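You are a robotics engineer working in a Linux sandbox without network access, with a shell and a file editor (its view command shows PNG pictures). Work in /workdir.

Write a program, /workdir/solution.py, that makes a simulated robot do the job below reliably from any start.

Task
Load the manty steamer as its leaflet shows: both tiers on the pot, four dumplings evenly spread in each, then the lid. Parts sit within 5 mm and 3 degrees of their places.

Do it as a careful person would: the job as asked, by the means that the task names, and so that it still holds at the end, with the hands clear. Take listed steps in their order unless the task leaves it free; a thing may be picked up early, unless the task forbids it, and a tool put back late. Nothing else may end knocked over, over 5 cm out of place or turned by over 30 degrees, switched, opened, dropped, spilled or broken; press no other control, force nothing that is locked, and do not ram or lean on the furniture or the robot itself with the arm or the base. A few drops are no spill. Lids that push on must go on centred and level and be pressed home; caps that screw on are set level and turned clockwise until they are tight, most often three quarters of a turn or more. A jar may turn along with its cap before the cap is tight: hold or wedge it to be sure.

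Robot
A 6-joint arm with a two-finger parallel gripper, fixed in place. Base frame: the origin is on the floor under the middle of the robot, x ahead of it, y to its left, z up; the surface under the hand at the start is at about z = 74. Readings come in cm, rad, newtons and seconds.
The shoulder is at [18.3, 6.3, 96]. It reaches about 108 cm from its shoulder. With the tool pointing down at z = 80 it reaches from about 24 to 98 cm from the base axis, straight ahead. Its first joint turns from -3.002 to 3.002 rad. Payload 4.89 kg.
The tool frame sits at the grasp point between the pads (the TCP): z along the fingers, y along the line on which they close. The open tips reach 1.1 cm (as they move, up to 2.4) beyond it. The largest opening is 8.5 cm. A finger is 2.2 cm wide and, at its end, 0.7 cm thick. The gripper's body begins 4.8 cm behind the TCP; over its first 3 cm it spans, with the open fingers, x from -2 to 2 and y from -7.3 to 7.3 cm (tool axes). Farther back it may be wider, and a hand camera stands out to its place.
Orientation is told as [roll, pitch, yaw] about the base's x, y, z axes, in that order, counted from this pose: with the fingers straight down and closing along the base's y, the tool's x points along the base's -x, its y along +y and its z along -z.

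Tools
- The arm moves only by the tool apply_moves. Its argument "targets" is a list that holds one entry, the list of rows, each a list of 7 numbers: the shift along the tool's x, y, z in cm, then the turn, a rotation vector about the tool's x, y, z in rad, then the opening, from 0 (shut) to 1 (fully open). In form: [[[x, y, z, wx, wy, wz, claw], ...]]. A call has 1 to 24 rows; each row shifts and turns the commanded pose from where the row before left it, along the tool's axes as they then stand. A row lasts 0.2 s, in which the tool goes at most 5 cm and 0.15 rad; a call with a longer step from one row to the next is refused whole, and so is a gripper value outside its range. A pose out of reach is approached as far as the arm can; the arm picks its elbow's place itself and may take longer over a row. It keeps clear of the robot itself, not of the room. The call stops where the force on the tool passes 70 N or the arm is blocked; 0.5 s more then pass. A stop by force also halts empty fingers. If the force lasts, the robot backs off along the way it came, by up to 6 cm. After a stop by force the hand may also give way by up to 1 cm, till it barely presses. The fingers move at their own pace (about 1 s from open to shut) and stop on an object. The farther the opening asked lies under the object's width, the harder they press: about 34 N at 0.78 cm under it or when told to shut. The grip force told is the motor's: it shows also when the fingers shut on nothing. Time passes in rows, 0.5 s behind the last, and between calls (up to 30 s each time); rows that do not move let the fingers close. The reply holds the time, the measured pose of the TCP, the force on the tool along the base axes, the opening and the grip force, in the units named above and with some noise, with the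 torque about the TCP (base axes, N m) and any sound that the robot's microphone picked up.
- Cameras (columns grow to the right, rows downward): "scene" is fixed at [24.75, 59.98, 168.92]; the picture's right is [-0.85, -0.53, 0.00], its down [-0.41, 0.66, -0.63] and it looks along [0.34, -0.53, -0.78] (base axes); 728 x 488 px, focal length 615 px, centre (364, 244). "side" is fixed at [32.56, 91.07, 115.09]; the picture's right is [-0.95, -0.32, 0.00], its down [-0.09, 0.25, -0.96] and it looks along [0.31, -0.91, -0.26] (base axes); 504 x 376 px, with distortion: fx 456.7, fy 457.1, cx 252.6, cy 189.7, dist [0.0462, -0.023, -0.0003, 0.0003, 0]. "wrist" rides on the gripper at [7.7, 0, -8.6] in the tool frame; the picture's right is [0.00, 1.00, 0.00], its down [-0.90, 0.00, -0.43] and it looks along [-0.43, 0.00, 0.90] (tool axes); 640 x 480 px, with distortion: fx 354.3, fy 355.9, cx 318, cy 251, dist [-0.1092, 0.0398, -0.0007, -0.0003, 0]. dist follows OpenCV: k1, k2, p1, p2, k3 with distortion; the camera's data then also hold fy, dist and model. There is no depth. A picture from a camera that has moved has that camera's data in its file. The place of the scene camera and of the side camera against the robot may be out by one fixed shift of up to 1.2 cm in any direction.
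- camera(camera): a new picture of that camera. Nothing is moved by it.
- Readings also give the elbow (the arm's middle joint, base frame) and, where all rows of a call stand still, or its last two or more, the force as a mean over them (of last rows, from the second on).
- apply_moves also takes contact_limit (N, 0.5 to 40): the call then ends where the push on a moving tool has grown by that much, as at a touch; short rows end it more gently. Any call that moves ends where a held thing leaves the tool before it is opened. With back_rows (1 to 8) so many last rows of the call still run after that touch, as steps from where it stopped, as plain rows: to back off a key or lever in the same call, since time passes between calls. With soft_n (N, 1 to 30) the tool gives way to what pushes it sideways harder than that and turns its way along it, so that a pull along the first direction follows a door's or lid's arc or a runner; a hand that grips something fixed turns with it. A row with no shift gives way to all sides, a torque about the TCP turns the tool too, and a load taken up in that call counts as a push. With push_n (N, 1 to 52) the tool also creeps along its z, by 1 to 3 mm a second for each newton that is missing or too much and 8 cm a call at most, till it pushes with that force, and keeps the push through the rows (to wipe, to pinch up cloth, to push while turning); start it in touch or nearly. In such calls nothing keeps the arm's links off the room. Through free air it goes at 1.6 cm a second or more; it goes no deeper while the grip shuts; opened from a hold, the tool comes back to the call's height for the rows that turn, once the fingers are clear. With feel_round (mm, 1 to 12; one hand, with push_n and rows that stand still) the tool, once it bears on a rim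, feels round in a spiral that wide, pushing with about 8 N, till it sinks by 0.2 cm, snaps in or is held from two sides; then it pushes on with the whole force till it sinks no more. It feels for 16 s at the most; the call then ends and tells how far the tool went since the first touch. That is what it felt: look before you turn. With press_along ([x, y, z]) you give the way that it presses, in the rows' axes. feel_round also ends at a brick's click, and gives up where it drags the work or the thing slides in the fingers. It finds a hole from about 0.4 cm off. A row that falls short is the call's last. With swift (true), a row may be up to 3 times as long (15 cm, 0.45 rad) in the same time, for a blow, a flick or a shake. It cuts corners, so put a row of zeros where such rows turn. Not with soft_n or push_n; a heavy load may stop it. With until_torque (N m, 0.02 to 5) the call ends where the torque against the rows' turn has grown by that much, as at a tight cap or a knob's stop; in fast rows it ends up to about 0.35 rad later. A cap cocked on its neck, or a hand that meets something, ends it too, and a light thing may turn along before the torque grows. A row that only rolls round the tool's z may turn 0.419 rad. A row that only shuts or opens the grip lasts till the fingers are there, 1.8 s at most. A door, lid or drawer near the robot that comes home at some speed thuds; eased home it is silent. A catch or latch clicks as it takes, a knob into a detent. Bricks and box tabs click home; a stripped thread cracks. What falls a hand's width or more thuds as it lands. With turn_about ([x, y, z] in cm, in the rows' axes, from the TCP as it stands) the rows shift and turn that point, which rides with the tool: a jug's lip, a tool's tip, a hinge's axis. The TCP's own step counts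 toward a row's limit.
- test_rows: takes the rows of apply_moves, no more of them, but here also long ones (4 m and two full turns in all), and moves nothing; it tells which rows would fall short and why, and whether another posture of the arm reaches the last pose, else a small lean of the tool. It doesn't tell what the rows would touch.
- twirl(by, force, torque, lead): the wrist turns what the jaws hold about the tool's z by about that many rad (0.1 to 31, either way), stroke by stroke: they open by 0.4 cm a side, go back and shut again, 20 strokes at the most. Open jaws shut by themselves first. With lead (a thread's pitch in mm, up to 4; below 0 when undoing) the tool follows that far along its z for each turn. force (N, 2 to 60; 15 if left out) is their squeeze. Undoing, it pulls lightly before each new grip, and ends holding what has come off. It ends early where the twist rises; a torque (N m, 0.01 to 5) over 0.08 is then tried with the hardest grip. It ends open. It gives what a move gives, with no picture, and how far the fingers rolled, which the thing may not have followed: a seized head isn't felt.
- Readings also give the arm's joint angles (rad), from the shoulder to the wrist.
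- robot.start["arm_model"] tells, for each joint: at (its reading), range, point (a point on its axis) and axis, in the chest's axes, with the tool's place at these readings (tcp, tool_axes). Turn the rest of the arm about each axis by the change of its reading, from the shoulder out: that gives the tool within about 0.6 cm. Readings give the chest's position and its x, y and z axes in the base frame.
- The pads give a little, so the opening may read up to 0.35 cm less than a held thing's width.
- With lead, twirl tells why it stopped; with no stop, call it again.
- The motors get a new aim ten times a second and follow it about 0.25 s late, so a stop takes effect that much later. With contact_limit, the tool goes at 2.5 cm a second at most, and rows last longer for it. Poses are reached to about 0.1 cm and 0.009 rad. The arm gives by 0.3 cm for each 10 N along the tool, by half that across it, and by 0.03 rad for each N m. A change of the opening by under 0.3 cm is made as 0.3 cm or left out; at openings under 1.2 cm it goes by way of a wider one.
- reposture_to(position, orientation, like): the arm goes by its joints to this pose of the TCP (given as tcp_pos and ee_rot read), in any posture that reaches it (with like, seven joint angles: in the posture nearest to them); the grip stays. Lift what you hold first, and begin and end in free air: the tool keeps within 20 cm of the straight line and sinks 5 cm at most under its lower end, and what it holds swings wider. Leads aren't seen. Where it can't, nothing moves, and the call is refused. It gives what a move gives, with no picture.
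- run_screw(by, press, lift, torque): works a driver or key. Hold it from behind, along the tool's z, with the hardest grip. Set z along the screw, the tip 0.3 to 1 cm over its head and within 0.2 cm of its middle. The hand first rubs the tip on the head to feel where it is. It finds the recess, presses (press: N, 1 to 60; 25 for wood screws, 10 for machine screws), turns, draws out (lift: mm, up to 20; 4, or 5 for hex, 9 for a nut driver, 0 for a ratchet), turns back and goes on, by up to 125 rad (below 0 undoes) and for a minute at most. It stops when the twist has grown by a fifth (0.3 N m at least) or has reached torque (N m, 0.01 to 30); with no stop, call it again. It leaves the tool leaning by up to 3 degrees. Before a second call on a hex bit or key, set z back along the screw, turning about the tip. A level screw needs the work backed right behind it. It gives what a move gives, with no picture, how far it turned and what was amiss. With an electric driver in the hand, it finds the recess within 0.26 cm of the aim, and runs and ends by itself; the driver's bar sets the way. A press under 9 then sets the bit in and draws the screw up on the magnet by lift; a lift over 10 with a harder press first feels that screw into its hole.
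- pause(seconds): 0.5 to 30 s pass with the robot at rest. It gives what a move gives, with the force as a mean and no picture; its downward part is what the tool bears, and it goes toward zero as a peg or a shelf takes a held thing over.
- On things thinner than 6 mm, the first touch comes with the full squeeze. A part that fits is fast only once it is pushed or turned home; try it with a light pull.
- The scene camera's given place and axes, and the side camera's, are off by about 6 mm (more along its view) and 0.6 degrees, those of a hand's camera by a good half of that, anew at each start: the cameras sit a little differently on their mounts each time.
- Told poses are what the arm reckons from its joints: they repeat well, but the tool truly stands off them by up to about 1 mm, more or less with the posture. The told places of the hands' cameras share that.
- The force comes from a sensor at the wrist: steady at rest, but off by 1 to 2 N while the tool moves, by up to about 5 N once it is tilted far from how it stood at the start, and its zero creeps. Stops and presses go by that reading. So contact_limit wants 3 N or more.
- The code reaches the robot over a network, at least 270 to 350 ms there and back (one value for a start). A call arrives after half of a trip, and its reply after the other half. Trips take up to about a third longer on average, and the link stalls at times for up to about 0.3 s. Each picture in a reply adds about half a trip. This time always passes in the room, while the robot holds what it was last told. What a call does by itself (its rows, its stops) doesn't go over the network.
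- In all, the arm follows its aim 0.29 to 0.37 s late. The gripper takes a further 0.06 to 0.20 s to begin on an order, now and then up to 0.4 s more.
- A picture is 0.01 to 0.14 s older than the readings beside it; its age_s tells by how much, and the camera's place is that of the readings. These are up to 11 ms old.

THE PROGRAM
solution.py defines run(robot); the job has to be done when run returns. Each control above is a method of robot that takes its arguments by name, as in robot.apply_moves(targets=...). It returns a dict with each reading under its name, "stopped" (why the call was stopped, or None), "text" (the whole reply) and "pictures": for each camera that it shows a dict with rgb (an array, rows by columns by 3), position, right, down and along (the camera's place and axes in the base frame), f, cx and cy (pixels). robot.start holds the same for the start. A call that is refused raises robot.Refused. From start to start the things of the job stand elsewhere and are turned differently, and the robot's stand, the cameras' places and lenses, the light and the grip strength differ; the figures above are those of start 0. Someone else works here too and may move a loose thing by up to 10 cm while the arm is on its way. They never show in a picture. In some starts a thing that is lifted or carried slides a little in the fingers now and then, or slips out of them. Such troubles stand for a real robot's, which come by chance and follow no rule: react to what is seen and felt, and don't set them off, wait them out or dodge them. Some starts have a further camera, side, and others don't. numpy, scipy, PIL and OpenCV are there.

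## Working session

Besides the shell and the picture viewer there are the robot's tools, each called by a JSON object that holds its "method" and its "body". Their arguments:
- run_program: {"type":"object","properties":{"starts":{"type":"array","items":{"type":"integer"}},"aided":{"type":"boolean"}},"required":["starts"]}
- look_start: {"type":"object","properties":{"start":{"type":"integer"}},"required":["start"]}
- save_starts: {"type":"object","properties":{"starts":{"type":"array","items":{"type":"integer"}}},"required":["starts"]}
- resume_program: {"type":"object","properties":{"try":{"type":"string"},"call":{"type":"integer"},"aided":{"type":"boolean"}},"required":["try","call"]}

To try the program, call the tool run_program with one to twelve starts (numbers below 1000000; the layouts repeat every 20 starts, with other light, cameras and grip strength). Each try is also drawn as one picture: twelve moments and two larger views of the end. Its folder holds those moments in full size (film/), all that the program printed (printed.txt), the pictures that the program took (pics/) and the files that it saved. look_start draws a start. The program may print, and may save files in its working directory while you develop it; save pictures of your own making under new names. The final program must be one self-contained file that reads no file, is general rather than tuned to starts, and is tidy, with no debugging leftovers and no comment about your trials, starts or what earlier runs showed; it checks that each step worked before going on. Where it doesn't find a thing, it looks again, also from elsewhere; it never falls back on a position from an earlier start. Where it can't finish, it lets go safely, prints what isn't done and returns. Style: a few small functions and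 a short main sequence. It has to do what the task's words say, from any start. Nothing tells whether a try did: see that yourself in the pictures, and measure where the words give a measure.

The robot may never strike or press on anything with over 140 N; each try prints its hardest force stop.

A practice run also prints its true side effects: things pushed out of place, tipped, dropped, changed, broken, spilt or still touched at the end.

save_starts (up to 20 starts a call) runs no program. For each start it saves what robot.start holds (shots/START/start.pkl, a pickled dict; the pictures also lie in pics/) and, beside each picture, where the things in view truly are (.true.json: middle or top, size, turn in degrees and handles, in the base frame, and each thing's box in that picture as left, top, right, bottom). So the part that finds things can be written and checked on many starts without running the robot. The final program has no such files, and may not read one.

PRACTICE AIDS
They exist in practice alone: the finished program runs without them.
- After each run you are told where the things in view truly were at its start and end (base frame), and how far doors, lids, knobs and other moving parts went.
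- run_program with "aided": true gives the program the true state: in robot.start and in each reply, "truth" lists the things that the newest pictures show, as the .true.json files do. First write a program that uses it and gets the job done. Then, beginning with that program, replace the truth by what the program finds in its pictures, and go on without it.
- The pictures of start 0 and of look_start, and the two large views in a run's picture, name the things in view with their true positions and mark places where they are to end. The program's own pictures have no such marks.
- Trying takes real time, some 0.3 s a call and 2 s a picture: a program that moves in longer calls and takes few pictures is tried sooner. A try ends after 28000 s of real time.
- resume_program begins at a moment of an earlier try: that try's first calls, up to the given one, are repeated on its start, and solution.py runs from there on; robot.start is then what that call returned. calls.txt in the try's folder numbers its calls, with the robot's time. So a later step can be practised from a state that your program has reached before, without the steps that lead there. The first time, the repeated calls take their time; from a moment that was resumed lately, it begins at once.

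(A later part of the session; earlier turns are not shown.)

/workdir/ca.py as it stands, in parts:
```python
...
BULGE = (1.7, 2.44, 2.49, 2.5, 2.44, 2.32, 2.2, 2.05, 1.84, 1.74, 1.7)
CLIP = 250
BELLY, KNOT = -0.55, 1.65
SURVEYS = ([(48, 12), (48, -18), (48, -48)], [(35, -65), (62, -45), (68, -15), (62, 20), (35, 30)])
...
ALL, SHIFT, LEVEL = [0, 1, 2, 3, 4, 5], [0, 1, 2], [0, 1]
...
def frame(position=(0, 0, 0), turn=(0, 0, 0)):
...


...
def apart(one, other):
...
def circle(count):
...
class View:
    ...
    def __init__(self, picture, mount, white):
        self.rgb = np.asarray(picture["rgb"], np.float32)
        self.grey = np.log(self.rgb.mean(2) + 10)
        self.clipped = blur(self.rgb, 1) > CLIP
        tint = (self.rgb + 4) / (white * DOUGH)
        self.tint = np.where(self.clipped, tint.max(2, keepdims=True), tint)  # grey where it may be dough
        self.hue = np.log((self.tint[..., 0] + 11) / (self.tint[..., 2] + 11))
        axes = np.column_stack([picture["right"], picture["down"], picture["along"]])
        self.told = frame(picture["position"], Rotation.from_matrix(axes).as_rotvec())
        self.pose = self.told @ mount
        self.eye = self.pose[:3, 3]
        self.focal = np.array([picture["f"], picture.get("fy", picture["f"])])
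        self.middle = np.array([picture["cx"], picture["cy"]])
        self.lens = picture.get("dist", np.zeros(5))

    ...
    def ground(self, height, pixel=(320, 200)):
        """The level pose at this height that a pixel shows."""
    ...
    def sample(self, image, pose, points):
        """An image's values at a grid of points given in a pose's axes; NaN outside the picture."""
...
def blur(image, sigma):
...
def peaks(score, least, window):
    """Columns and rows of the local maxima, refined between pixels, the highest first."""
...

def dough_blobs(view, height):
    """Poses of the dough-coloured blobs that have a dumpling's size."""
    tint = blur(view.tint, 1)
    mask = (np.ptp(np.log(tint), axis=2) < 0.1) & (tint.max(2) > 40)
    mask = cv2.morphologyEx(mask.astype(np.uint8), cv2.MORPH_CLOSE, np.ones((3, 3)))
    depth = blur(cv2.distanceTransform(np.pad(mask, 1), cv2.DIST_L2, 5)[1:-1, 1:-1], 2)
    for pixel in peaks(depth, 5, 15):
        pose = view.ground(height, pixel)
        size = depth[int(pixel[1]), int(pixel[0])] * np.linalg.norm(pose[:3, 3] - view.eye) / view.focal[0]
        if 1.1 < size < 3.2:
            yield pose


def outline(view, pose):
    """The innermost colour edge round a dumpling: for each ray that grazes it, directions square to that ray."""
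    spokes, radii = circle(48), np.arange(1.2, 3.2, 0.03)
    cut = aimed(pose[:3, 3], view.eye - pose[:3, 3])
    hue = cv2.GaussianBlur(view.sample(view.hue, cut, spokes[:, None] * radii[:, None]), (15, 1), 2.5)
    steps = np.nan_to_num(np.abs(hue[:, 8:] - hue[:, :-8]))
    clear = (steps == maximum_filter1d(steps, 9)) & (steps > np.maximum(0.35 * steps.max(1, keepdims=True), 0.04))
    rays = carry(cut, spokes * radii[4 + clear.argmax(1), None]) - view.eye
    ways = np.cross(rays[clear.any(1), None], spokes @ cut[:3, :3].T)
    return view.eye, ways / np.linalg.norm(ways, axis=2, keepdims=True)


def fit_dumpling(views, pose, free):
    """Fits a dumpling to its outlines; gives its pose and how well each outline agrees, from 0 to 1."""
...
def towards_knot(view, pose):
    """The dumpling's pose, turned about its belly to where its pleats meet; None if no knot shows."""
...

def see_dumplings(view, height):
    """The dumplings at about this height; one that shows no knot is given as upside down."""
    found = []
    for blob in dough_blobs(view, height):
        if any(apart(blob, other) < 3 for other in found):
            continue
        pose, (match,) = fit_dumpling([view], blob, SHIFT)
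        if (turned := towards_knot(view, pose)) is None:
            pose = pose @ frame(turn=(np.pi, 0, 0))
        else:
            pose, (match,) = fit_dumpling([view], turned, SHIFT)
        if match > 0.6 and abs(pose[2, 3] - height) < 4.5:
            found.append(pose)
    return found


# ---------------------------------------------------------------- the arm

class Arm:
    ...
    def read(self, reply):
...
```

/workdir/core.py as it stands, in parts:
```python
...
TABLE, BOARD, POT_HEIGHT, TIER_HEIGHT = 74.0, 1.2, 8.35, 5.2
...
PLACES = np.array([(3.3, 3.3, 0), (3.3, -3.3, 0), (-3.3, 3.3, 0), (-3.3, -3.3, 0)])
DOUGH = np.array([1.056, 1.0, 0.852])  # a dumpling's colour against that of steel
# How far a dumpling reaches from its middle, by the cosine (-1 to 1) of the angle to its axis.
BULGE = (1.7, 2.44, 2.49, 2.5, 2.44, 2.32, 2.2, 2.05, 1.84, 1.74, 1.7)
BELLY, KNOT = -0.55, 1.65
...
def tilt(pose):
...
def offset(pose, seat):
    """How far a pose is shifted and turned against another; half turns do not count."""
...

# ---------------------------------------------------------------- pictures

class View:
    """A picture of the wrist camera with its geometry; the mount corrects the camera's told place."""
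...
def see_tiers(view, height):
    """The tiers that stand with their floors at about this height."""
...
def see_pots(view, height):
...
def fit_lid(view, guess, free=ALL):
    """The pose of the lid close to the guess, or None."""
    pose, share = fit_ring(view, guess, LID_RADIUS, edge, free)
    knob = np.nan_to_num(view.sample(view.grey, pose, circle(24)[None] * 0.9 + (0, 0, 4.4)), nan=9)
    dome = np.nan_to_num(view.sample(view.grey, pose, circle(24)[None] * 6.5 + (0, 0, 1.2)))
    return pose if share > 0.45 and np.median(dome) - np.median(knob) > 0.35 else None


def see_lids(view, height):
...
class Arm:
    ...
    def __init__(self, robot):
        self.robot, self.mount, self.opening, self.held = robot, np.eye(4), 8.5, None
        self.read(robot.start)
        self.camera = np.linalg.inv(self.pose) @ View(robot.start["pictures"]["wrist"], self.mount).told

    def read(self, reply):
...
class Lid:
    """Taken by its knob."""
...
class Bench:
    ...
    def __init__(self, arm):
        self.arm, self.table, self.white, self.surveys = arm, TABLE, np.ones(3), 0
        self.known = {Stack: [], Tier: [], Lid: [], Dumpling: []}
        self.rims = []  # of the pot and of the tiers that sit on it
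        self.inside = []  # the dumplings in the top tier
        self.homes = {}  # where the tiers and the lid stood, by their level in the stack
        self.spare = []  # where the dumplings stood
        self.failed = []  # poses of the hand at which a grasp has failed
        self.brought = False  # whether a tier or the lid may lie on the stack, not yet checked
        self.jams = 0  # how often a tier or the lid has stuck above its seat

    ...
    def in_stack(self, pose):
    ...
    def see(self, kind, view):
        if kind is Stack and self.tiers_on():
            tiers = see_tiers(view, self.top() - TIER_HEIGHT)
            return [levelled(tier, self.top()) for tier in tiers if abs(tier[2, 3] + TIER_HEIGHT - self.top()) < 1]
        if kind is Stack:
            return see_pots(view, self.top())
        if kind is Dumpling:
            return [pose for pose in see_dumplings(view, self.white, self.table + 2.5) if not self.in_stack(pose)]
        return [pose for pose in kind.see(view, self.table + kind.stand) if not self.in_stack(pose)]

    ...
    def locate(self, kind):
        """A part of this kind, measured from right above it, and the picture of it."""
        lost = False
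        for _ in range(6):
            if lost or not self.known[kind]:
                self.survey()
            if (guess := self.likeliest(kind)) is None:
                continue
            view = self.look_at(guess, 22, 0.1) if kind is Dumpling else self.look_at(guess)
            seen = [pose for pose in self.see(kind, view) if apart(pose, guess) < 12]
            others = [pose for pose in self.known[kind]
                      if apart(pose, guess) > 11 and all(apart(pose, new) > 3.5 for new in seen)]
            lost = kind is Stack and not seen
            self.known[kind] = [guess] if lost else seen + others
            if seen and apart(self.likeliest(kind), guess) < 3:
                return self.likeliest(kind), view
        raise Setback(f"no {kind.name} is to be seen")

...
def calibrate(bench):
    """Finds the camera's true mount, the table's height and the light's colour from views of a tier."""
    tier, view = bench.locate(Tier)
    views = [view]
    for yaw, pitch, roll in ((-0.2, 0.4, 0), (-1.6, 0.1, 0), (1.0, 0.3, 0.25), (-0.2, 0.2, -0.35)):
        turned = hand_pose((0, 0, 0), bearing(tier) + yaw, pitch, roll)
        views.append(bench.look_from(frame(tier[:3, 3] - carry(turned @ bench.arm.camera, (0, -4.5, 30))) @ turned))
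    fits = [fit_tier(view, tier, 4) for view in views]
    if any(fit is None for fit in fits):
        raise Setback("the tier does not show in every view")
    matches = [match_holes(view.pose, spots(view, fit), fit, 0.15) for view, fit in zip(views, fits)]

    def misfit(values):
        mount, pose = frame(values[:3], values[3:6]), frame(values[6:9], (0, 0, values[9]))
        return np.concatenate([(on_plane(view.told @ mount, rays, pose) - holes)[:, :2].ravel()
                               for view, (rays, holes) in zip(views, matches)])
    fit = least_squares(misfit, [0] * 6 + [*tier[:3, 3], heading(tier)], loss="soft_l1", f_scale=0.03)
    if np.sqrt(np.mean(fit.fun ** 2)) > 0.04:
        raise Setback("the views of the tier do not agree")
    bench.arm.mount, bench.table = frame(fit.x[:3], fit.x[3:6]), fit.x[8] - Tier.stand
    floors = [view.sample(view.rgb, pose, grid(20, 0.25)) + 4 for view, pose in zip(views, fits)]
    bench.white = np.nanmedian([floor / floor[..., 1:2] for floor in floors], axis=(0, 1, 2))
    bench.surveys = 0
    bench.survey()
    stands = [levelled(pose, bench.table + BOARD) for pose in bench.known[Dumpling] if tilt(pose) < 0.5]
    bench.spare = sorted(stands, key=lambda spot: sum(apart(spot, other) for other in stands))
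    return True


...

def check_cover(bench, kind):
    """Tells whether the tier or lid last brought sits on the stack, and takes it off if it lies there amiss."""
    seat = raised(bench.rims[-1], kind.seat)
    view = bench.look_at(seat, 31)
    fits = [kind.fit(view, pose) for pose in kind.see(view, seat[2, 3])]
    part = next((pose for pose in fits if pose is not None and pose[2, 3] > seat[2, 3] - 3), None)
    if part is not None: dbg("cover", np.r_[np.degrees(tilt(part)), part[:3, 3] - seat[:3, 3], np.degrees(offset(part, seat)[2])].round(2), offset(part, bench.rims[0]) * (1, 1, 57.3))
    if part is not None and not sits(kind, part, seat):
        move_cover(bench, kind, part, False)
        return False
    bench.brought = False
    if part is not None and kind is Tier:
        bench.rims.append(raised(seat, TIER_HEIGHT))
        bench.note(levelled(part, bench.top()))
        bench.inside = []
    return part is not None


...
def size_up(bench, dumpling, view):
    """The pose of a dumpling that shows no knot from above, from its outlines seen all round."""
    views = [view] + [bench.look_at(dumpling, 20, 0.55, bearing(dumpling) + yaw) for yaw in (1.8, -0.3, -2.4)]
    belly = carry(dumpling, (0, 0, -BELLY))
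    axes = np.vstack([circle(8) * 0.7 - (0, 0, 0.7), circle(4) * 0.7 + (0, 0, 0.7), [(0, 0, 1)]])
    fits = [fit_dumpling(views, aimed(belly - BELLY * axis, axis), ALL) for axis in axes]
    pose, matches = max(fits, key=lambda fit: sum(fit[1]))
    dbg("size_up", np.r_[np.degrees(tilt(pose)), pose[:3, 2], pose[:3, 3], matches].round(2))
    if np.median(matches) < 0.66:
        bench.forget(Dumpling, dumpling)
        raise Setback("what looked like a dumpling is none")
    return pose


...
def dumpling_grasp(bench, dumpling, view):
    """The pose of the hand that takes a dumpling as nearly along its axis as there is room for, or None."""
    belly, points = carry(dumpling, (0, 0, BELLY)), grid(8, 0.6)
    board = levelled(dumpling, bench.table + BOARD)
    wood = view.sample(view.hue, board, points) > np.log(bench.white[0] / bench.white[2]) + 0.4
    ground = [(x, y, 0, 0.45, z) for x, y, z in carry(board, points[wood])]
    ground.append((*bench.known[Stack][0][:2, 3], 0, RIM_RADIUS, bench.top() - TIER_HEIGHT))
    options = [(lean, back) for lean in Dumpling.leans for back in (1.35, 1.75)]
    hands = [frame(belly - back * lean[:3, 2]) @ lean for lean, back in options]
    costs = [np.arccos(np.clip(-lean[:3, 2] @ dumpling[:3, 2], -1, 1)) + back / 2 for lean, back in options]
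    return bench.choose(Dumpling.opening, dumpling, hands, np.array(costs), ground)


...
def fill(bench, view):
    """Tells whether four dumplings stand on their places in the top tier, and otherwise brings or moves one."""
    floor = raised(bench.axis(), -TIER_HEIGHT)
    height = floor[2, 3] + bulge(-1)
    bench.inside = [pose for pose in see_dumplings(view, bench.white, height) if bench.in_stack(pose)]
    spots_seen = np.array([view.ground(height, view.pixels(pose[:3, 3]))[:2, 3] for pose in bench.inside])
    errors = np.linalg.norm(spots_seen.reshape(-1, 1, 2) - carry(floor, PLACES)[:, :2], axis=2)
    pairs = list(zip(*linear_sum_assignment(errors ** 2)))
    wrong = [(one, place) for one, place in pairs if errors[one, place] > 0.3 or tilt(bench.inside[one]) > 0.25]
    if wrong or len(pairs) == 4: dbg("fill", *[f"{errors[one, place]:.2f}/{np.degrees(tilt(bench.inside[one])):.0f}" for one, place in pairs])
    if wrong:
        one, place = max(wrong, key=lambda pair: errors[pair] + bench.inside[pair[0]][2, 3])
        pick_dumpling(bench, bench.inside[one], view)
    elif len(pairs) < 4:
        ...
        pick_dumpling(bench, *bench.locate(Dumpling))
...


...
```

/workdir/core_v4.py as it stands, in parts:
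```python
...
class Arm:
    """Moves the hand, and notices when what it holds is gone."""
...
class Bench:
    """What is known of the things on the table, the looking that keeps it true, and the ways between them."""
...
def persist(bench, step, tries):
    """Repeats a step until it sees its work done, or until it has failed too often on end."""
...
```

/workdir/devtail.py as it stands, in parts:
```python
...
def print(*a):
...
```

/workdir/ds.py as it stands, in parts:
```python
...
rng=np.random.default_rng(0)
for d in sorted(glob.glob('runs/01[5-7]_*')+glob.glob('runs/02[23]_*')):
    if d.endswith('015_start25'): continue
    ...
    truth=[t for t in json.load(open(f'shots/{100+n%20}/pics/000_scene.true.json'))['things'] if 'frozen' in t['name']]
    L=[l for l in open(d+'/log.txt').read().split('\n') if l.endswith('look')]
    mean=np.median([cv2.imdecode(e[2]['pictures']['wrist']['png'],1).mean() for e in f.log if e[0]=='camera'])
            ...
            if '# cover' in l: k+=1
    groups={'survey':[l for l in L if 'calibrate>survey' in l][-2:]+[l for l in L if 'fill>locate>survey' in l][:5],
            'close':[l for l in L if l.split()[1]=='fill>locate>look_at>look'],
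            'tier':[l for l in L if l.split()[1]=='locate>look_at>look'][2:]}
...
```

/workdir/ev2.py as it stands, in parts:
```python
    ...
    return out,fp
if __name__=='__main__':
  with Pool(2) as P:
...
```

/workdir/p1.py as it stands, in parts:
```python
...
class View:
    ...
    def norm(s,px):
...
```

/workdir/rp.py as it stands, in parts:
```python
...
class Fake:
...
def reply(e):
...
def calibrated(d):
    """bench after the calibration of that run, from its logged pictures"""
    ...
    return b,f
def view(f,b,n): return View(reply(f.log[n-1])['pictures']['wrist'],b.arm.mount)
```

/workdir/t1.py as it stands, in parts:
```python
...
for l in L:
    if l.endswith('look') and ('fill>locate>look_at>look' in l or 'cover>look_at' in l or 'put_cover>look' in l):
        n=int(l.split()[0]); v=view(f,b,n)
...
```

View /workdir/v/m.png

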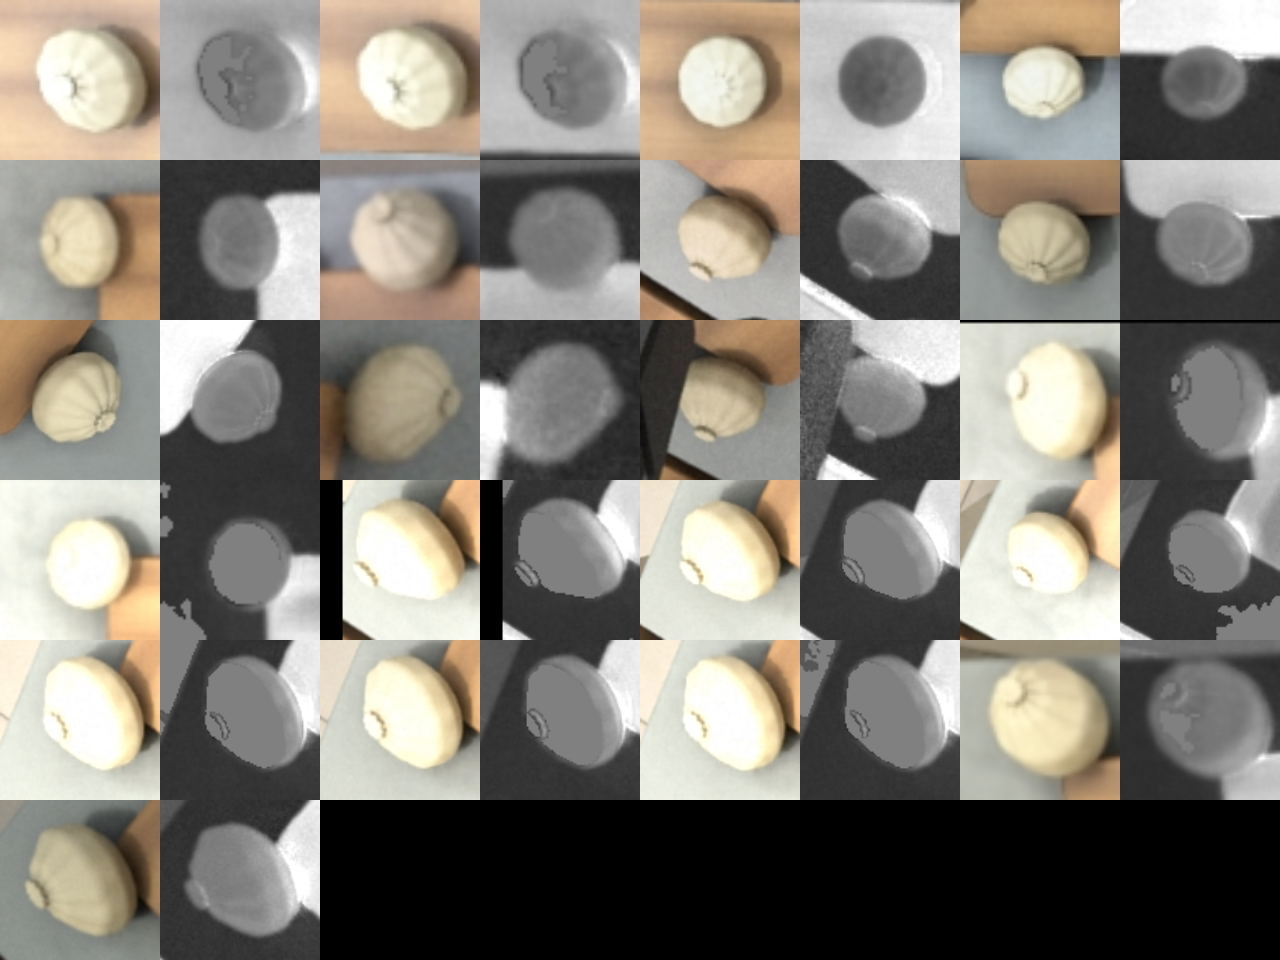

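```bash
cd /workdir && python3 - <<'E'
s=open('ca.py').read()
old=s[s.index('def see_dumplings'):s.index('# ---------------------------------------------------------------- the arm')]
new='''def see_dumplings(view, height):
    """The dumplings at about this height; one that shows no knot is given as upside down."""
    found = []
    for blob in dough_blobs(view, height):
        if any(apart(blob, other) < 3 for other in found):
            continue
        pose, _ = fit_dumpling([view], blob, SHIFT)
        if (turned := towards_knot(view, pose)) is None:
            pose, (match,) = fit_dumpling([view], pose, ALL)
            pose = frame(pose[:3, 3], (np.pi, 0, 0))
        else:
            pose, (match,) = fit_dumpling([view], turned, SHIFT)
        if match > 0.6 and abs(pose[2, 3] - height) < 4.5:
            found.append(pose)
    return found


'''
s=s.replace(old,new)
old=s[s.index('def dough_blobs'):s.index('def outline')]
new='''def dough_blobs(view, height):
    """Poses of the dough-coloured blobs that have a dumpling's size and are not glaring white all over."""
    tint = blur(view.tint, 1)
    mask = (np.ptp(np.log(tint), axis=2) < TOL) & (tint.max(2) > 40)
    mask = cv2.morphologyEx(mask.astype(np.uint8), cv2.MORPH_CLOSE, np.ones((3, 3)))
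    depth = blur(cv2.distanceTransform(np.pad(mask, 1), cv2.DIST_L2, 5)[1:-1, 1:-1], 2)
    for pixel in peaks(depth, 5, 15):
        pose = view.ground(height, pixel)
        size = depth[int(pixel[1]), int(pixel[0])] * np.linalg.norm(pose[:3, 3] - view.eye) / view.focal[0]
        if 1.1 < size < 3.2 and np.sum(view.sample(view.rgb[..., 2], pose, circle(24)[None] * size * 0.8) < CLIP) > 4:
            yield pose


'''
s=s.replace(old,new).replace('CLIP = 250','CLIP = 250\nTOL = 0.12')
open('cb.py','w').write(s)
E
time OMP_NUM_THREADS=1 OPENBLAS_NUM_THREADS=1 python3 ev2.py cb 0,150,170,65 v
```

```text
0 real55 survey n 12 recall 1.000 side95 0.54 max 0.65 z95 2.22 tilt>14 0 noknot 0 newFP 2 [('023_start55', 23, [50.7, -87.6, 80.0, 180]), ('023_start55', 147, [57.4, -96.4, 79.9, 180])]
0 real55 close n 25 recall 1.000 side95 0.47 max 0.54 z95 1.07 tilt>14 0 noknot 0 newFP 1 [('023_start55', 254, [43.5, -62.0, 77.1, 1])]
0 real55 tier n 22 recall 1.000 side95 0.03 max 0.03 z95 0.37 tilt>14 0 noknot 0 newFP 1 [('023_start55', 250, [56.1, -27.6, 88.8, 2])]
0 others survey n 501 recall 0.990 side95 0.37 max 0.63 z95 1.14 tilt>14 1 noknot 1 newFP 12 [('015_start32', 23, [60.6, -83.3, 75.2, 180]), ('015_start34', 23, [47.3, -89.9, 74.6, 180]), ('016_start39', 245, [53.6, -43.1, 78.9, 180]), ('017_start40', 329, [51.8, -89.6, 74.4, 180])]
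0 others close n 233 recall 0.996 side95 0.19 max 0.49 z95 0.19 tilt>14 0 noknot 0 newFP 1 [('017_start40', 244, [51.8, -87.8, 76.7, 180])]
0 others tier n 167 recall 1.000 side95 0.02 max 0.02 z95 0.12 tilt>14 0 noknot 0 newFP 2 [('017_start40', 156, [55.3, -10.4, 83.7, 1]), ('017_start41', 154, [58.9, -21.3, 83.6, 3])]
150 others survey n 248 recall 0.960 side95 0.39 max 0.60 z95 1.93 tilt>14 47 noknot 47 newFP 11 [('016_start37', 149, [57.1, -103.7, 75.2, 180]), ('016_start38', 23, [57.1, -83.1, 76.6, 180]), ('016_start39', 245, [53.7, -43.0, 78.7, 180]), ('017_start43', 241, [61.0, -86.8, 78.0, 180])]
150 others close n 121 recall 0.992 side95 0.17 max 0.35 z95 0.23 tilt>14 1 noknot 1 newFP 2 [('017_start41', 253, [59.1, -80.4, 72.1, 180]), ('023_start61', 148, [55.6, -78.6, 75.1, 180])]
150 others tier n 83 recall 1.000 side95 0.02 max 0.05 z95 0.15 tilt>14 0 noknot 0 newFP 1 [('017_start43', 133, [72.8, -12.6, 83.6, 2])]
170 others survey n 248 recall 0.940 side95 0.51 max 0.77 z95 2.05 tilt>14 97 noknot 97 newFP 14 [('015_start32', 126, [60.2, -81.7, 78.0, 180]), ('016_start36', 23, [56.1, -91.4, 78.1, 180]), ('016_start37', 149, [56.0, -102.2, 77.1, 180]), ('016_start38', 23, [57.1, -83.2, 76.6, 180])]
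170 others close n 121 recall 0.950 side95 0.16 max 0.37 z95 0.26 tilt>14 5 noknot 5 newFP 3 [('017_start41', 253, [56.3, -78.6, 74.7, 180]), ('017_start42', 88, [71.0, -78.6, 75.1, 180]), ('023_start61', 148, [54.9, -78.0, 75.9, 180])]
170 others tier n 83 recall 1.000 side95 0.03 max 0.18 z95 0.19 tilt>14 4 noknot 4 newFP 1 [('017_start43', 133, [72.8, -12.6, 83.6, 2])]
65 others survey n 248 recall 0.935 side95 0.38 max 0.57 z95 1.88 tilt>14 6 noknot 6 newFP 1 [('016_start39', 245, [53.9, -42.8, 78.2, 180])]
65 others close n 121 recall 0.975 side95 0.20 max 0.35 z95 0.64 tilt>14 0 noknot 0 newFP 0 []
65 others tier n 83 recall 1.000 side95 0.03 max 0.04 z95 0.22 tilt>14 0 noknot 0 newFP 0 []
real	2m33.233s
user	4m52.547s
sys	0m4.789s
```

```bash
cd /workdir && python3 - <<'E'
s=open('cb.py').read()
def rep(a,b,n=1):
    global s
    assert s.count(a)==n,(a,s.count(a))
    s=s.replace(a,b)
rep('CLIP = 250\nTOL = 0.12\n','')
rep("# a dumpling's colour against that of steel\n","# a dumpling's colour against that of steel\nGLARE = 250  # a colour channel above this is overexposed\n")
rep('< TOL','< 0.12')
rep('''        self.clipped = blur(self.rgb, 1) > CLIP
        tint = (self.rgb + 4) / (white * DOUGH)
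        self.tint = np.where(self.clipped, tint.max(2, keepdims=True), tint)  # grey where it may be dough
''','''        tint = (self.rgb + 4) / (white * DOUGH)  # grey on dough, as which overexposed channels are taken
        self.tint = np.where(blur(self.rgb, 1) > GLARE, tint.max(2, keepdims=True), tint)
''')
rep('''        if 1.1 < size < 3.2 and np.sum(view.sample(view.rgb[..., 2], pose, circle(24)[None] * size * 0.8) < CLIP) > 4:
''','''        blue = view.sample(view.rgb, pose, circle(24)[None] * 0.8 * size)[..., 2]
        if 1.1 < size < 3.2 and np.sum(blue < GLARE) > 4:
''')
rep('''        self.robot, self.mount, self.opening, self.held = robot, np.eye(4), 8.5, None
''','''        self.robot, self.mount, self.white, self.opening, self.held = robot, np.eye(4), np.ones(3), 8.5, None
''')
rep('View(robot.start["pictures"]["wrist"], self.mount).told','View(robot.start["pictures"]["wrist"], self.mount, self.white).told')
rep('["pictures"]["wrist"], self.mount)\n','["pictures"]["wrist"], self.mount, self.white)\n')
rep('self.arm, self.table, self.white, self.surveys = arm, TABLE, np.ones(3), 0','self.arm, self.table, self.surveys = arm, TABLE, 0')
rep('see_dumplings(view, self.white, self.table + 2.5)','see_dumplings(view, self.table + 2.5)')
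rep('see_dumplings(view, bench.white, height)','see_dumplings(view, height)')
rep('bench.white = np','bench.arm.white = np')
rep('> np.log(bench.white[0] / bench.white[2]) + 0.4','> 0.17')
open('core.py','w').write(s)
E
sed -i 's/,b.arm.mount)$/,b.arm.mount,b.arm.white)/' rp.py; tail -1 rp.py
cat > t10.py <<'E'
"""size_up on logged views, as logged and under more gain"""
from rp import *
import glob,re
class B: pass
for d in sorted(glob.glob('runs/01[3-9]_*')+glob.glob('runs/02[23]_*')):
    try: txt=open(d+'/log.txt').read().split('\n')
    except: continue
    ev=[i for i,l in enumerate(txt) if '# size_up' in l]
    if not ev: continue
    b,f=calibrated(d)
    for i in ev[:3]:
        looks=[int(l.split()[0]) for l in txt[:i] if l.endswith('>look')][-4:]
        old=txt[i][13:]
        print(d[5:],looks[0],'old',old)
        tgt=np.array([float(x) for x in old.strip('[] ').split()][4:7])
        mean=np.mean([reply(f.log[c-1])['pictures']['wrist']['rgb'].mean() for c in looks])
        for g in (1,150/mean):
            if g<1: continue
            vs=[]
            for c in looks:
                p=reply(f.log[c-1])['pictures']['wrist']; p['rgb']=np.minimum(p['rgb']*float(g),255); vs.append(View(p,b.arm.mount,b.arm.white))
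            seen=[p for p in see_dumplings(vs[0],tgt[2]) if np.linalg.norm(p[:2,3]-tgt[:2])<4]
            if not seen: print('      not seen'); continue
            it=iter(vs[1:]); b.look_at=lambda *a:next(it)
            core.dbg=lambda *a:print('      g %.1f first %3.0f'%(g,np.degrees(tilt(seen[0]))),a[1])
            try: size_up(b,frame(seen[0][:3,3],(np.pi,0,0)),vs[0])
            except Setback: pass
            core.dbg=lambda *a:None
E
OMP_NUM_THREADS=1 python3 t10.py 2>&1 | cut -c1-150
```

```text
def view(f,b,n): return View(reply(f.log[n-1])['pictures']['wrist'],b.arm.mount,b.arm.white)
015_start29 194 old [ 34.24   0.04  -0.56   0.83  47.14 -59.54  76.24   0.91   0.82   0.79   0.78]
      g 1.0 first 180 [ 34.25   0.04  -0.56   0.83  47.14 -59.54  76.24   0.9    0.81   0.79   0.78]
      g 1.3 first 180 [ 34.25   0.04  -0.56   0.83  47.14 -59.54  76.25   0.89   0.81   0.79   0.78]
015_start34 211 old [ 10.43  -0.07   0.17   0.98  46.82 -88.48  76.28   0.52   0.54   0.56   0.48]
      g 1.0 first 180 [169.47  -0.03   0.18  -0.98  46.99 -88.62  74.93   0.76   0.65   0.74   0.61]
      not seen
016_start37 199 old [138.59   0.46   0.47  -0.75  52.61 -37.12  75.54   0.85   0.88   0.82   0.04]
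      g 1.0 first 180 [138.83   0.46   0.47  -0.75  52.61 -37.12  75.54   0.85   0.85   0.82   0.04]
      g 1.4 first 180 [143.69   0.46   0.38  -0.81  52.62 -37.18  75.47   0.9    0.84   0.77   0.04]
016_start37 366 old [148.75  -0.31  -0.42  -0.85  49.22 -55.92  76.61   0.87   0.77   0.82   0.82]
      g 1.0 first 180 [148.77  -0.31  -0.42  -0.86  49.22 -55.92  76.6    0.87   0.77   0.83   0.83]
      g 1.4 first 180 [148.44  -0.31  -0.42  -0.85  49.22 -55.92  76.62   0.88   0.78   0.82   0.83]
016_start39 298 old [136.15   0.46   0.52  -0.72  58.22 -36.96  75.67   0.88   0.84   0.82   0.21]
      g 1.0 first 180 [136.     0.46   0.52  -0.72  58.23 -36.95  75.67   0.89   0.83   0.82   0.19]
      g 1.3 first 180 [135.5    0.48   0.51  -0.71  58.24 -36.95  75.65   0.9    0.82   0.84   0.15]
016_start39 322 old [144.51  -0.45  -0.37  -0.81  49.7  -58.54  76.75   0.84   0.8    0.65   0.86]
      g 1.0 first 180 [143.56  -0.46  -0.37  -0.8   49.69 -58.54  76.76   0.86   0.78   0.68   0.85]
      g 1.2 first 180 [141.32  -0.49  -0.39  -0.78  49.68 -58.55  76.78   0.88   0.71   0.72   0.86]
017_start40 244 old [155.47   0.36  -0.2   -0.91  59.98 -73.03  75.38   0.33   0.47   0.52   0.47]
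      g 1.0 first 180 [  6.91   0.04  -0.11   0.99  59.97 -73.05  76.32   0.82   0.37   0.7    0.38]
      not seen
017_start40 293 old [  6.1   -0.05   0.09   0.99  51.54 -88.42  76.42   0.54   0.6    0.65   0.51]
      not seen
      not seen
022_start49 245 old [ 37.85   0.04  -0.61   0.79  47.02 -59.64  76.17   0.88   0.89   0.68   0.81]
      g 1.0 first 180 [ 38.1    0.04  -0.62   0.79  47.03 -59.64  76.17   0.89   0.88   0.68   0.83]
      g 1.3 first 180 [ 36.81   0.05  -0.6    0.8   47.02 -59.63  76.18   0.88   0.88   0.7    0.84]
023_start55 181 old [  4.12  -0.03   0.07   1.    51.75 -90.77  76.27   0.61   0.62   0.59   0.55]
      g 1.0 first 180 [  5.29  -0.04   0.08   1.    51.71 -90.74  76.33   0.6    0.65   0.58   0.55]
023_start55 278 old [  4.72  -0.04   0.07   1.    51.74 -90.77  76.25   0.6    0.61   0.57   0.55]
      g 1.0 first 180 [174.14   0.05  -0.09  -0.99  51.75 -90.85  75.2    0.58   0.65   0.59   0.51]
023_start55 343 old [  2.95  -0.02   0.05   1.    51.76 -90.79  76.23   0.59   0.61   0.61   0.53]
      g 1.0 first 180 [175.88   0.03  -0.06  -1.    51.75 -90.83  75.2    0.6    0.65   0.6    0.51]
```

```bash
cd /workdir && python3 - <<'E'
s=open('core.py').read()
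a='''    if np.median(matches) < 0.66:
'''
assert a in s
s=s.replace(a,'''    if np.median(matches) < 0.73 and not bench.in_stack(pose):
''')
open('core.py','w').write(s)
E
cat > ev4.py <<'E'
"""covers and pot under changed exposure: compares each logged kind of look with the unchanged picture"""
from rp import *
import glob,sys
from multiprocessing import Pool
cv2.setNumThreads(1)
def gained(f,b,c,g):
    p=reply(f.log[c-1])['pictures']['wrist']
    if g!=1: p['rgb']=np.clip(np.minimum(p['rgb']*float(g),255)+np.random.default_rng(0).normal(0,1.3,p['rgb'].shape),0,255)
    return View(p,b.arm.mount,b.arm.white)
def one(d):
    b,f=calibrated(d); txt=open(d+'/log.txt').read().split('\n'); out=[]
    mean=np.median([cv2.imdecode(e[2]['pictures']['wrist']['png'],1).mean() for e in f.log if e[0]=='camera'])
    L=[(int(l.split()[0]),l.split()[1]) for l in txt if l.endswith('>look')]
    last=lambda key:[c for c,w in L if key in w][-1]
    T=b.table; top=T+POT_HEIGHT+9.2
    lid0=see_lids(gained(f,b,last('fetch_cover>locate>look_at'),1),T+Lid.stand)
    lid1=see_lids(gained(f,b,last('check_cover'),1),top+Lid.seat)
    jobs=[('pot survey',[c for c,w in L if w.startswith('calibrate>survey')][1],lambda v:see_pots(v,T+POT_HEIGHT)),
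          ('pot close',[c for c,w in L if w=='locate>look_at>look'][0],lambda v:see_pots(v,T+POT_HEIGHT)),
          ('tier survey',[c for c,w in L if w.startswith('calibrate>survey')][0],lambda v:see_tiers(v,T+0.25)),
          ('tier close',[c for c,w in L if w=='fetch_cover>locate>look_at>look'][0],lambda v:see_tiers(v,T+0.25)),
          ('tier full',[c for c,w in L if w=='locate>look_at>look'][-1],lambda v:see_tiers(v,top-5.2)),
          ('lid survey',[c for c,w in L if w.startswith('calibrate>survey')][2],lambda v:see_lids(v,T+Lid.stand)),
          ('lid close',last('fetch_cover>locate>look_at'),lambda v:see_lids(v,T+Lid.stand))]
    if lid0: jobs+=[('lid pick',last('move_cover>pick>look'),lambda v:[p for p in [fit_lid(v,lid0[0])] if p is not None])]
    if lid1: jobs+=[('lid rest',last('put_cover>look'),lambda v:[p for p in [fit_lid(v,lid1[0])] if p is not None]),
          ('lid check',last('check_cover'),lambda v:[p for p in [fit_lid(v,q) for q in see_lids(v,top+Lid.seat)] if p is not None])]
    for name,c,fn in jobs:
        ref=fn(gained(f,b,c,1))
        for t in TARGETS:
            got=fn(gained(f,b,c,t/mean))
            for r in ref:
                m=[q for q in got if apart(q,r)<2]
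                out.append((name,t,d[5:],c,len(m)>0,*((apart(m[0],r),abs(m[0][2,3]-r[2,3]),np.degrees(abs(tilt(m[0])-tilt(r))),np.degrees(abs(offset(m[0],r)[2]))*('lid' not in name)) if m else (0,0,0,0))))
    return out
TARGETS=list(map(int,sys.argv[1].split(',')))
if __name__=='__main__':
    runs=[d for d in sorted(glob.glob('runs/02[23]_*')+glob.glob('runs/016_*')) if not d.endswith('55')]
    with Pool(2) as P: R=sum(P.map(one,runs),[])
    for name in dict.fromkeys(r[0] for r in R):
        for t in TARGETS:
            A=np.array([r[4:] for r in R if r[0]==name and r[1]==t],float)
            print(f'{name:12}',t,len(A),'recall %.2f'%A[:,0].mean(),'max xy,z,tilt,yaw',A[:,1:].max(0),[(r[2],r[3]) for r in R if r[0]==name and r[1]==t and not r[4]][:3])
E
time OMP_NUM_THREADS=1 OPENBLAS_NUM_THREADS=1 python3 ev4.py 70,150,175
```

```text
multiprocessing.pool.RemoteTraceback: 
"""
Traceback (most recent call last):
  File "/workdir/ev4.py", line 16, in one
    lid0=see_lids(gained(f,b,last('fetch_cover>locate>look_at'),1),T+Lid.stand)
                             ~~~~^^^^^^^^^^^^^^^^^^^^^^^^^^^^^^
  File "/workdir/ev4.py", line 14, in <lambda>
    last=lambda key:[c for c,w in L if key in w][-1]
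                    ~~~~~~~~~~~~~~~~~~~~~~~~~~~~^^^^
IndexError: list index out of range
"""

The above exception was the direct cause of the following exception:

Traceback (most recent call last):
  File "/workdir/ev4.py", line 39, in <module>
    with Pool(2) as P: R=sum(P.map(one,runs),[])
                             ~~~~~^^^^^^^^^^
IndexError: list index out of range

real	2m3.090s
user	3m35.718s
sys	0m4.441s
```

```bash
cd /workdir && sed -i "s/+glob.glob('runs\/016_\*')//" ev4.py && time OMP_NUM_THREADS=1 OPENBLAS_NUM_THREADS=1 python3 ev4.py 70,150,175
```

```text
pot survey   70 17 recall 1.00 max xy,z,tilt,yaw [0.01 0.   0.   0.5 ] []
pot survey   150 17 recall 1.00 max xy,z,tilt,yaw [0.01 0.   0.   0.5 ] []
pot survey   175 17 recall 1.00 max xy,z,tilt,yaw [0.03 0.   0.   0.5 ] []
pot close    70 17 recall 1.00 max xy,z,tilt,yaw [0.  0.  0.  0.5] []
pot close    150 17 recall 1.00 max xy,z,tilt,yaw [0.01 0.   0.   0.  ] []
pot close    175 17 recall 1.00 max xy,z,tilt,yaw [0.03 0.   0.   0.  ] []
tier survey  70 34 recall 1.00 max xy,z,tilt,yaw [0.01 0.01 0.08 0.01] []
tier survey  150 34 recall 1.00 max xy,z,tilt,yaw [0.   0.   0.05 0.01] []
tier survey  175 34 recall 1.00 max xy,z,tilt,yaw [0.01 0.01 0.04 0.  ] []
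tier close   70 25 recall 1.00 max xy,z,tilt,yaw [0.   0.   0.02 0.01] []
tier close   150 25 recall 1.00 max xy,z,tilt,yaw [0.   0.   0.01 0.  ] []
tier close   175 25 recall 1.00 max xy,z,tilt,yaw [0.   0.   0.01 0.  ] []
tier full    70 17 recall 1.00 max xy,z,tilt,yaw [0.   0.01 0.04 0.  ] []
tier full    150 17 recall 1.00 max xy,z,tilt,yaw [0.   0.   0.04 0.01] []
tier full    175 17 recall 1.00 max xy,z,tilt,yaw [0.   0.01 0.05 0.01] []
lid survey   70 17 recall 1.00 max xy,z,tilt,yaw [0.01 0.   0.   0.  ] []
lid survey   150 17 recall 1.00 max xy,z,tilt,yaw [0.04 0.   0.   0.  ] []
lid survey   175 17 recall 1.00 max xy,z,tilt,yaw [0.1 0.  0.  0. ] []
lid close    70 17 recall 1.00 max xy,z,tilt,yaw [0. 0. 0. 0.] []
lid close    150 17 recall 1.00 max xy,z,tilt,yaw [0.02 0.   0.   0.  ] []
lid close    175 17 recall 1.00 max xy,z,tilt,yaw [0.04 0.   0.   0.  ] []
lid pick     70 17 recall 1.00 max xy,z,tilt,yaw [0.01 0.01 0.18 0.  ] []
lid pick     150 17 recall 1.00 max xy,z,tilt,yaw [0.02 0.04 0.37 0.  ] []
lid pick     175 17 recall 1.00 max xy,z,tilt,yaw [0.04 0.08 0.52 0.  ] []
lid rest     70 17 recall 1.00 max xy,z,tilt,yaw [0.01 0.02 0.2  0.  ] []
lid rest     150 17 recall 1.00 max xy,z,tilt,yaw [0.02 0.03 0.26 0.  ] []
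lid rest     175 17 recall 1.00 max xy,z,tilt,yaw [0.04 0.04 0.87 0.  ] []
lid check    70 17 recall 1.00 max xy,z,tilt,yaw [0.01 0.01 0.25 0.  ] []
lid check    150 17 recall 1.00 max xy,z,tilt,yaw [0.03 0.08 0.89 0.  ] []
lid check    175 17 recall 1.00 max xy,z,tilt,yaw [0.05 0.16 1.37 0.  ] []
real	2m8.518s
user	4m7.657s
sys	0m4.126s
```

```bash
cd /workdir && awk '$1>=160 && $1<=222 || /#/' runs/023_start65/log.txt | grep -v reaches | sed -n '/^16[0-9] /,/^222 /p' | cut -c1-175; grep -c "size_up" runs/023_*/log.txt | tr '\n' ' '
```

```text
160 fill>pick_dumpling>pick>take>grip n=1 t=300.6 p=[48.57, -41.31, 77.73] r=[  0.    0.  -60.1] gap=4.61 F=[-0.5, -0.6, 0.0] M=[0.07, -0.04, 0.03]
162 fill>put_dumpling>bring n=17 t=305.4 p=[71.54, -17.84, 94.29] r=[ -0.2   0.  -50.2] gap=4.61 F=[-0.8, -0.3, 0.2] M=[0.02, -0.12, 0.01]
163 fill>put_dumpling>lower n=3 t=308.2 p=[71.6, -17.91, 89.9] r=[  0.3  -0.4 -50.2] gap=4.61 F=[-0.4, 0.2, 0.1] M=[-0.03, -0.04, 0.04]
164 fill>put_dumpling>lower n=11 t=310.7 p=[71.63, -17.91, 89.02] r=[  0.2   0.1 -49.7] gap=4.61 F=[-0.3, -0.6, 0.7] M=[0.05, -0.07, 0.03] STOP: row 8: the force on the tool c
165 fill>put_dumpling>leave>grip n=1 t=312.3 p=[71.63, -17.91, 89.03] r=[  0.2   0.1 -49.7] gap=6.08 F=[-0.5, -0.4, 0.1] M=[0.06, -0.06, 0.02]
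166 fill>put_dumpling>leave n=3 t=313.9 p=[71.62, -17.9, 93.99] r=[  0.2   0.1 -49.7] gap=6.08 F=[-0.4, 0.3, -0.3] M=[-0.04, -0.06, 0.01]
167 locate>look_at n=8 t=316.6 p=[70.01, -14.94, 110.02] r=[ -0.1   0.  -12.3] gap=6.08 F=[-0.1, -0.1, -0.6] M=[0.02, -0.01, 0.0]
168 locate>look_at>look
171 fill>locate>look_at n=13 t=322.1 p=[54.27, -53.58, 96.1] r=[ -0.1   0.2 -44.4] gap=6.08 F=[0.1, 0.2, 0.3] M=[-0.03, 0.04, -0.01]
172 fill>locate>look_at>look
175 fill>pick_dumpling>pick n=7 t=326.7 p=[50.7, -50.18, 84.48] r=[  0.   -0.2 -60.1] gap=6.08 F=[0.2, -0.1, 1.0] M=[0.0, 0.02, 0.02]
176 fill>pick_dumpling>pick>look
   # refit [-0.01  0.01 -0.27] [0.91 0.94] 0.00
177 fill>pick_dumpling>pick>take n=4 t=330.9 p=[50.63, -50.1, 77.74] r=[  0.   -0.2 -60. ] gap=6.08 F=[-0.3, -0.1, 0.2] M=[0.02, -0.04, 0.04]
178 fill>pick_dumpling>pick>take>grip n=1 t=333.3 p=[50.63, -50.1, 77.77] r=[  0.   -0.2 -60.1] gap=4.48 F=[-0.6, -0.5, 0.4] M=[0.07, -0.08, 0.03]
180 fill>put_dumpling>bring n=24 t=339.6 p=[63.6, -20.77, 96.22] r=[ 0.3 -0.2 31.1] gap=4.4 F=[-0.6, -0.6, -0.6] M=[0.09, -0.11, 0.02]
181 fill>put_dumpling>bring n=4 t=341.4 p=[64.87, -17.9, 94.4] r=[ 0.1  0.2 40.2] gap=4.4 F=[-0.4, -0.7, -0.3] M=[0.09, -0.05, 0.03]
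182 fill>put_dumpling>lower n=3 t=344.3 p=[64.92, -17.82, 89.92] r=[ 0.2 -0.3 40.2] gap=4.4 F=[-0.4, -0.6, -0.2] M=[0.08, -0.05, 0.02]
183 fill>put_dumpling>lower n=11 t=345.9 p=[64.91, -17.83, 89.74] r=[ 0.1 -0.3 40.2] gap=4.4 F=[-0.5, -0.4, 0.6] M=[0.04, -0.1, 0.03] STOP: row 4: the force on the tool change
184 fill>put_dumpling>leave n=3 t=347.5 p=[64.92, -17.82, 94.72] r=[ 0.1 -0.3 39.7] gap=4.4 F=[-0.8, 0.0, -1.2] M=[-0.02, -0.11, 0.01]
   # Setback: there is no spot to put the dumpling down.
185 withdraw n=10 t=350.9 p=[64.94, -17.82, 89.72] r=[ 0.2 -0.3 39.7] gap=4.4 F=[0.0, -0.2, 1.3] M=[0.03, -0.05, 0.03] STOP: row 4: the force on the tool changed by
186 withdraw>grip n=1 t=352.5 p=[64.93, -17.82, 89.72] r=[ 0.1 -0.3 39.7] gap=6.44 F=[-0.5, -0.1, 0.5] M=[0.01, -0.08, 0.04]
187 withdraw n=5 t=354.5 p=[64.89, -17.76, 104.02] r=[ 0.1 -0.3 39.7] gap=6.44 F=[-0.3, -0.2, -0.6] M=[0.02, -0.03, 0.01]
188 locate>look_at n=10 t=357.6 p=[69.97, -14.9, 109.9] r=[ -0.3   0.1 -11.9] gap=6.44 F=[-1.0, -0.8, -0.9] M=[0.11, -0.14, 0.0]
189 locate>look_at>look
192 fill>locate>look_at n=16 t=363.6 p=[51.37, -63.79, 95.91] r=[  0.3   0.2 -51.2] gap=6.44 F=[-0.7, 0.3, 0.1] M=[-0.05, -0.09, 0.02]
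193 fill>locate>look_at>look
197 fill>pick_dumpling>pick n=17 t=370.1 p=[46.76, -64.07, 82.79] r=[   0.1   34.6 -109.9] gap=6.03 F=[-0.8, -0.1, -0.9] M=[0.05, -0.13, -0.02]
198 fill>pick_dumpling>pick>look
   # refit [-0.   -0.07 -0.37] [0.84 0.85] 35.66
199 fill>pick_dumpling>pick>take n=4 t=374.6 p=[48.03, -60.46, 77.06] r=[   0.3   35.  -109.7] gap=6.03 F=[-1.2, -0.1, -0.7] M=[0.03, -0.19, -0.06]
200 fill>pick_dumpling>pick>take>grip n=1 t=376.9 p=[48.02, -60.46, 77.07] r=[   0.3   35.  -109.7] gap=4.44 F=[-1.1, -0.1, -0.7] M=[0.04, -0.17, -0.05]
202 fill>put_dumpling>bring n=24 t=383.1 p=[63.72, -28.26, 96.46] r=[  0.5  12.2 -11.5] gap=4.44 F=[-1.7, -0.8, -0.2] M=[0.11, -0.25, -0.02]
203 fill>put_dumpling>bring n=13 t=386.7 p=[71.74, -11.55, 94.42] r=[ 0.   0.  39.9] gap=4.44 F=[-0.5, -0.6, 0.1] M=[0.08, -0.07, 0.02]
204 fill>put_dumpling>lower n=3 t=389.6 p=[71.41, -11.34, 89.86] r=[ 0.   0.  39.8] gap=4.44 F=[-0.2, -0.8, 0.3] M=[0.11, -0.01, 0.02]
205 fill>put_dumpling>lower n=11 t=391.8 p=[71.48, -11.41, 89.18] r=[ 0.   0.  39.8] gap=4.44 F=[-0.3, -0.3, 0.6] M=[0.02, -0.08, 0.02] STOP: row 7: the force on the tool chan
206 fill>put_dumpling>leave>grip n=1 t=393.5 p=[71.48, -11.4, 89.18] r=[ 0.   0.  39.8] gap=6.03 F=[-0.5, -0.3, 0.3] M=[0.04, -0.09, 0.03]
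207 fill>put_dumpling>leave n=3 t=395.1 p=[71.44, -11.38, 94.16] r=[ 0.   0.  39.8] gap=6.03 F=[-0.5, -0.5, -0.6] M=[0.07, -0.07, 0.01]
208 locate>look_at n=10 t=398.1 p=[70.07, -15.04, 109.98] r=[  0.1   0.1 -11.7] gap=6.03 F=[-0.9, 0.2, -0.4] M=[-0.03, -0.11, 0.0]
209 locate>look_at>look
210 fill>locate>survey n=11 t=402.6 p=[48.09, 12.02, 118.09] r=[ 0.1  0.  -0.1] gap=8.53 F=[0.0, -0.4, -0.5] M=[0.06, 0.0, 0.0]
211 fill>locate>survey>look
212 fill>locate>survey n=10 t=406.4 p=[47.98, -18.0, 118.06] r=[ 0.1  0.  -0.2] gap=8.53 F=[-1.0, -0.4, -0.3] M=[0.06, -0.14, 0.02]
213 fill>locate>survey>look
214 fill>locate>survey n=10 t=410.0 p=[48.08, -48.02, 118.04] r=[ 0.1  0.  -0.2] gap=8.53 F=[-1.1, 0.3, -0.5] M=[-0.05, -0.14, 0.01]
215 fill>locate>survey>look
216 fill>locate>look_at n=9 t=415.3 p=[51.77, -34.37, 96.02] r=[ -0.1  -0.3 -33.1] gap=8.53 F=[-0.8, -0.2, -0.2] M=[0.03, -0.12, 0.03]
217 fill>locate>look_at>look
219 fill>pick_dumpling>pick n=8 t=419.7 p=[47.71, -31.86, 84.57] r=[  0.    0.  -50.1] gap=6.03 F=[-1.3, -1.0, -0.1] M=[0.14, -0.19, 0.04]
220 fill>pick_dumpling>pick>look
   # refit [-0.   -0.01 -0.03] [0.95 0.05] 0.00
   # Setback: the dumpling is no longer where it was.
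221 withdraw n=6 t=422.5 p=[47.73, -31.84, 104.07] r=[  0.   -0.1 -50.1] gap=6.03 F=[-0.8, -0.9, -0.5] M=[0.13, -0.12, 0.0]
222 locate>look_at n=10 t=425.5 p=[69.99, -15.14, 109.87] r=[  0.    0.1 -12.4] gap=6.03 F=[-1.6, -1.2, 0.4] M=[0.15, -0.24, 0.03]
runs/023_start54/log.txt:0 runs/023_start55/log.txt:297 runs/023_start56/log.txt:0 runs/023_start57/log.txt:0 runs/023_start58/log.txt:0 runs/023_start59/log.txt:0 runs/023_start60/log.txt:0 runs/023_start61/log.txt:0 runs/023_start62/log.txt:0 runs/023_start63/log.txt:0 runs/023_start64/log.txt:0 runs/023_start65/log.txt:0 
```

```bash
cd /workdir && cat > t11.py <<'E'
import core_v4 as C, pickle, numpy as np, cv2
np.set_printoptions(precision=2,suppress=True,linewidth=200)
C.dbg=lambda *a:None
from rp import Fake,End
f=Fake('runs/023_start65',184); b=C.Bench(C.Arm(f))
pa=C.put_aside
def put_aside(bench):
    print('spare',[s[:3,3] for s in bench.spare]); print('known',[s[:3,3] for s in bench.known[C.Dumpling]]); print('inside',[s[:3,3] for s in bench.inside]); print(bench.arm.held)
    pa(bench)
C.put_aside=put_aside
try: C.persist(b,C.calibrate,4) and C.persist(b,C.load,60)
except End: print('end',f.n)
E
OMP_NUM_THREADS=1 python3 t11.py
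```

```text
spare []
known [array([ 48.35, -60.01,  75.71])]
inside [array([ 71.53, -17.92,  88.44])]
[[-0.5   0.87 -0.   -0.05]
 [ 0.87  0.5  -0.   -0.  ]
 [ 0.   -0.   -1.    0.82]
 [ 0.    0.    0.    1.  ]]
Setback: there is no spot to put the dumpling down.
end 184
```

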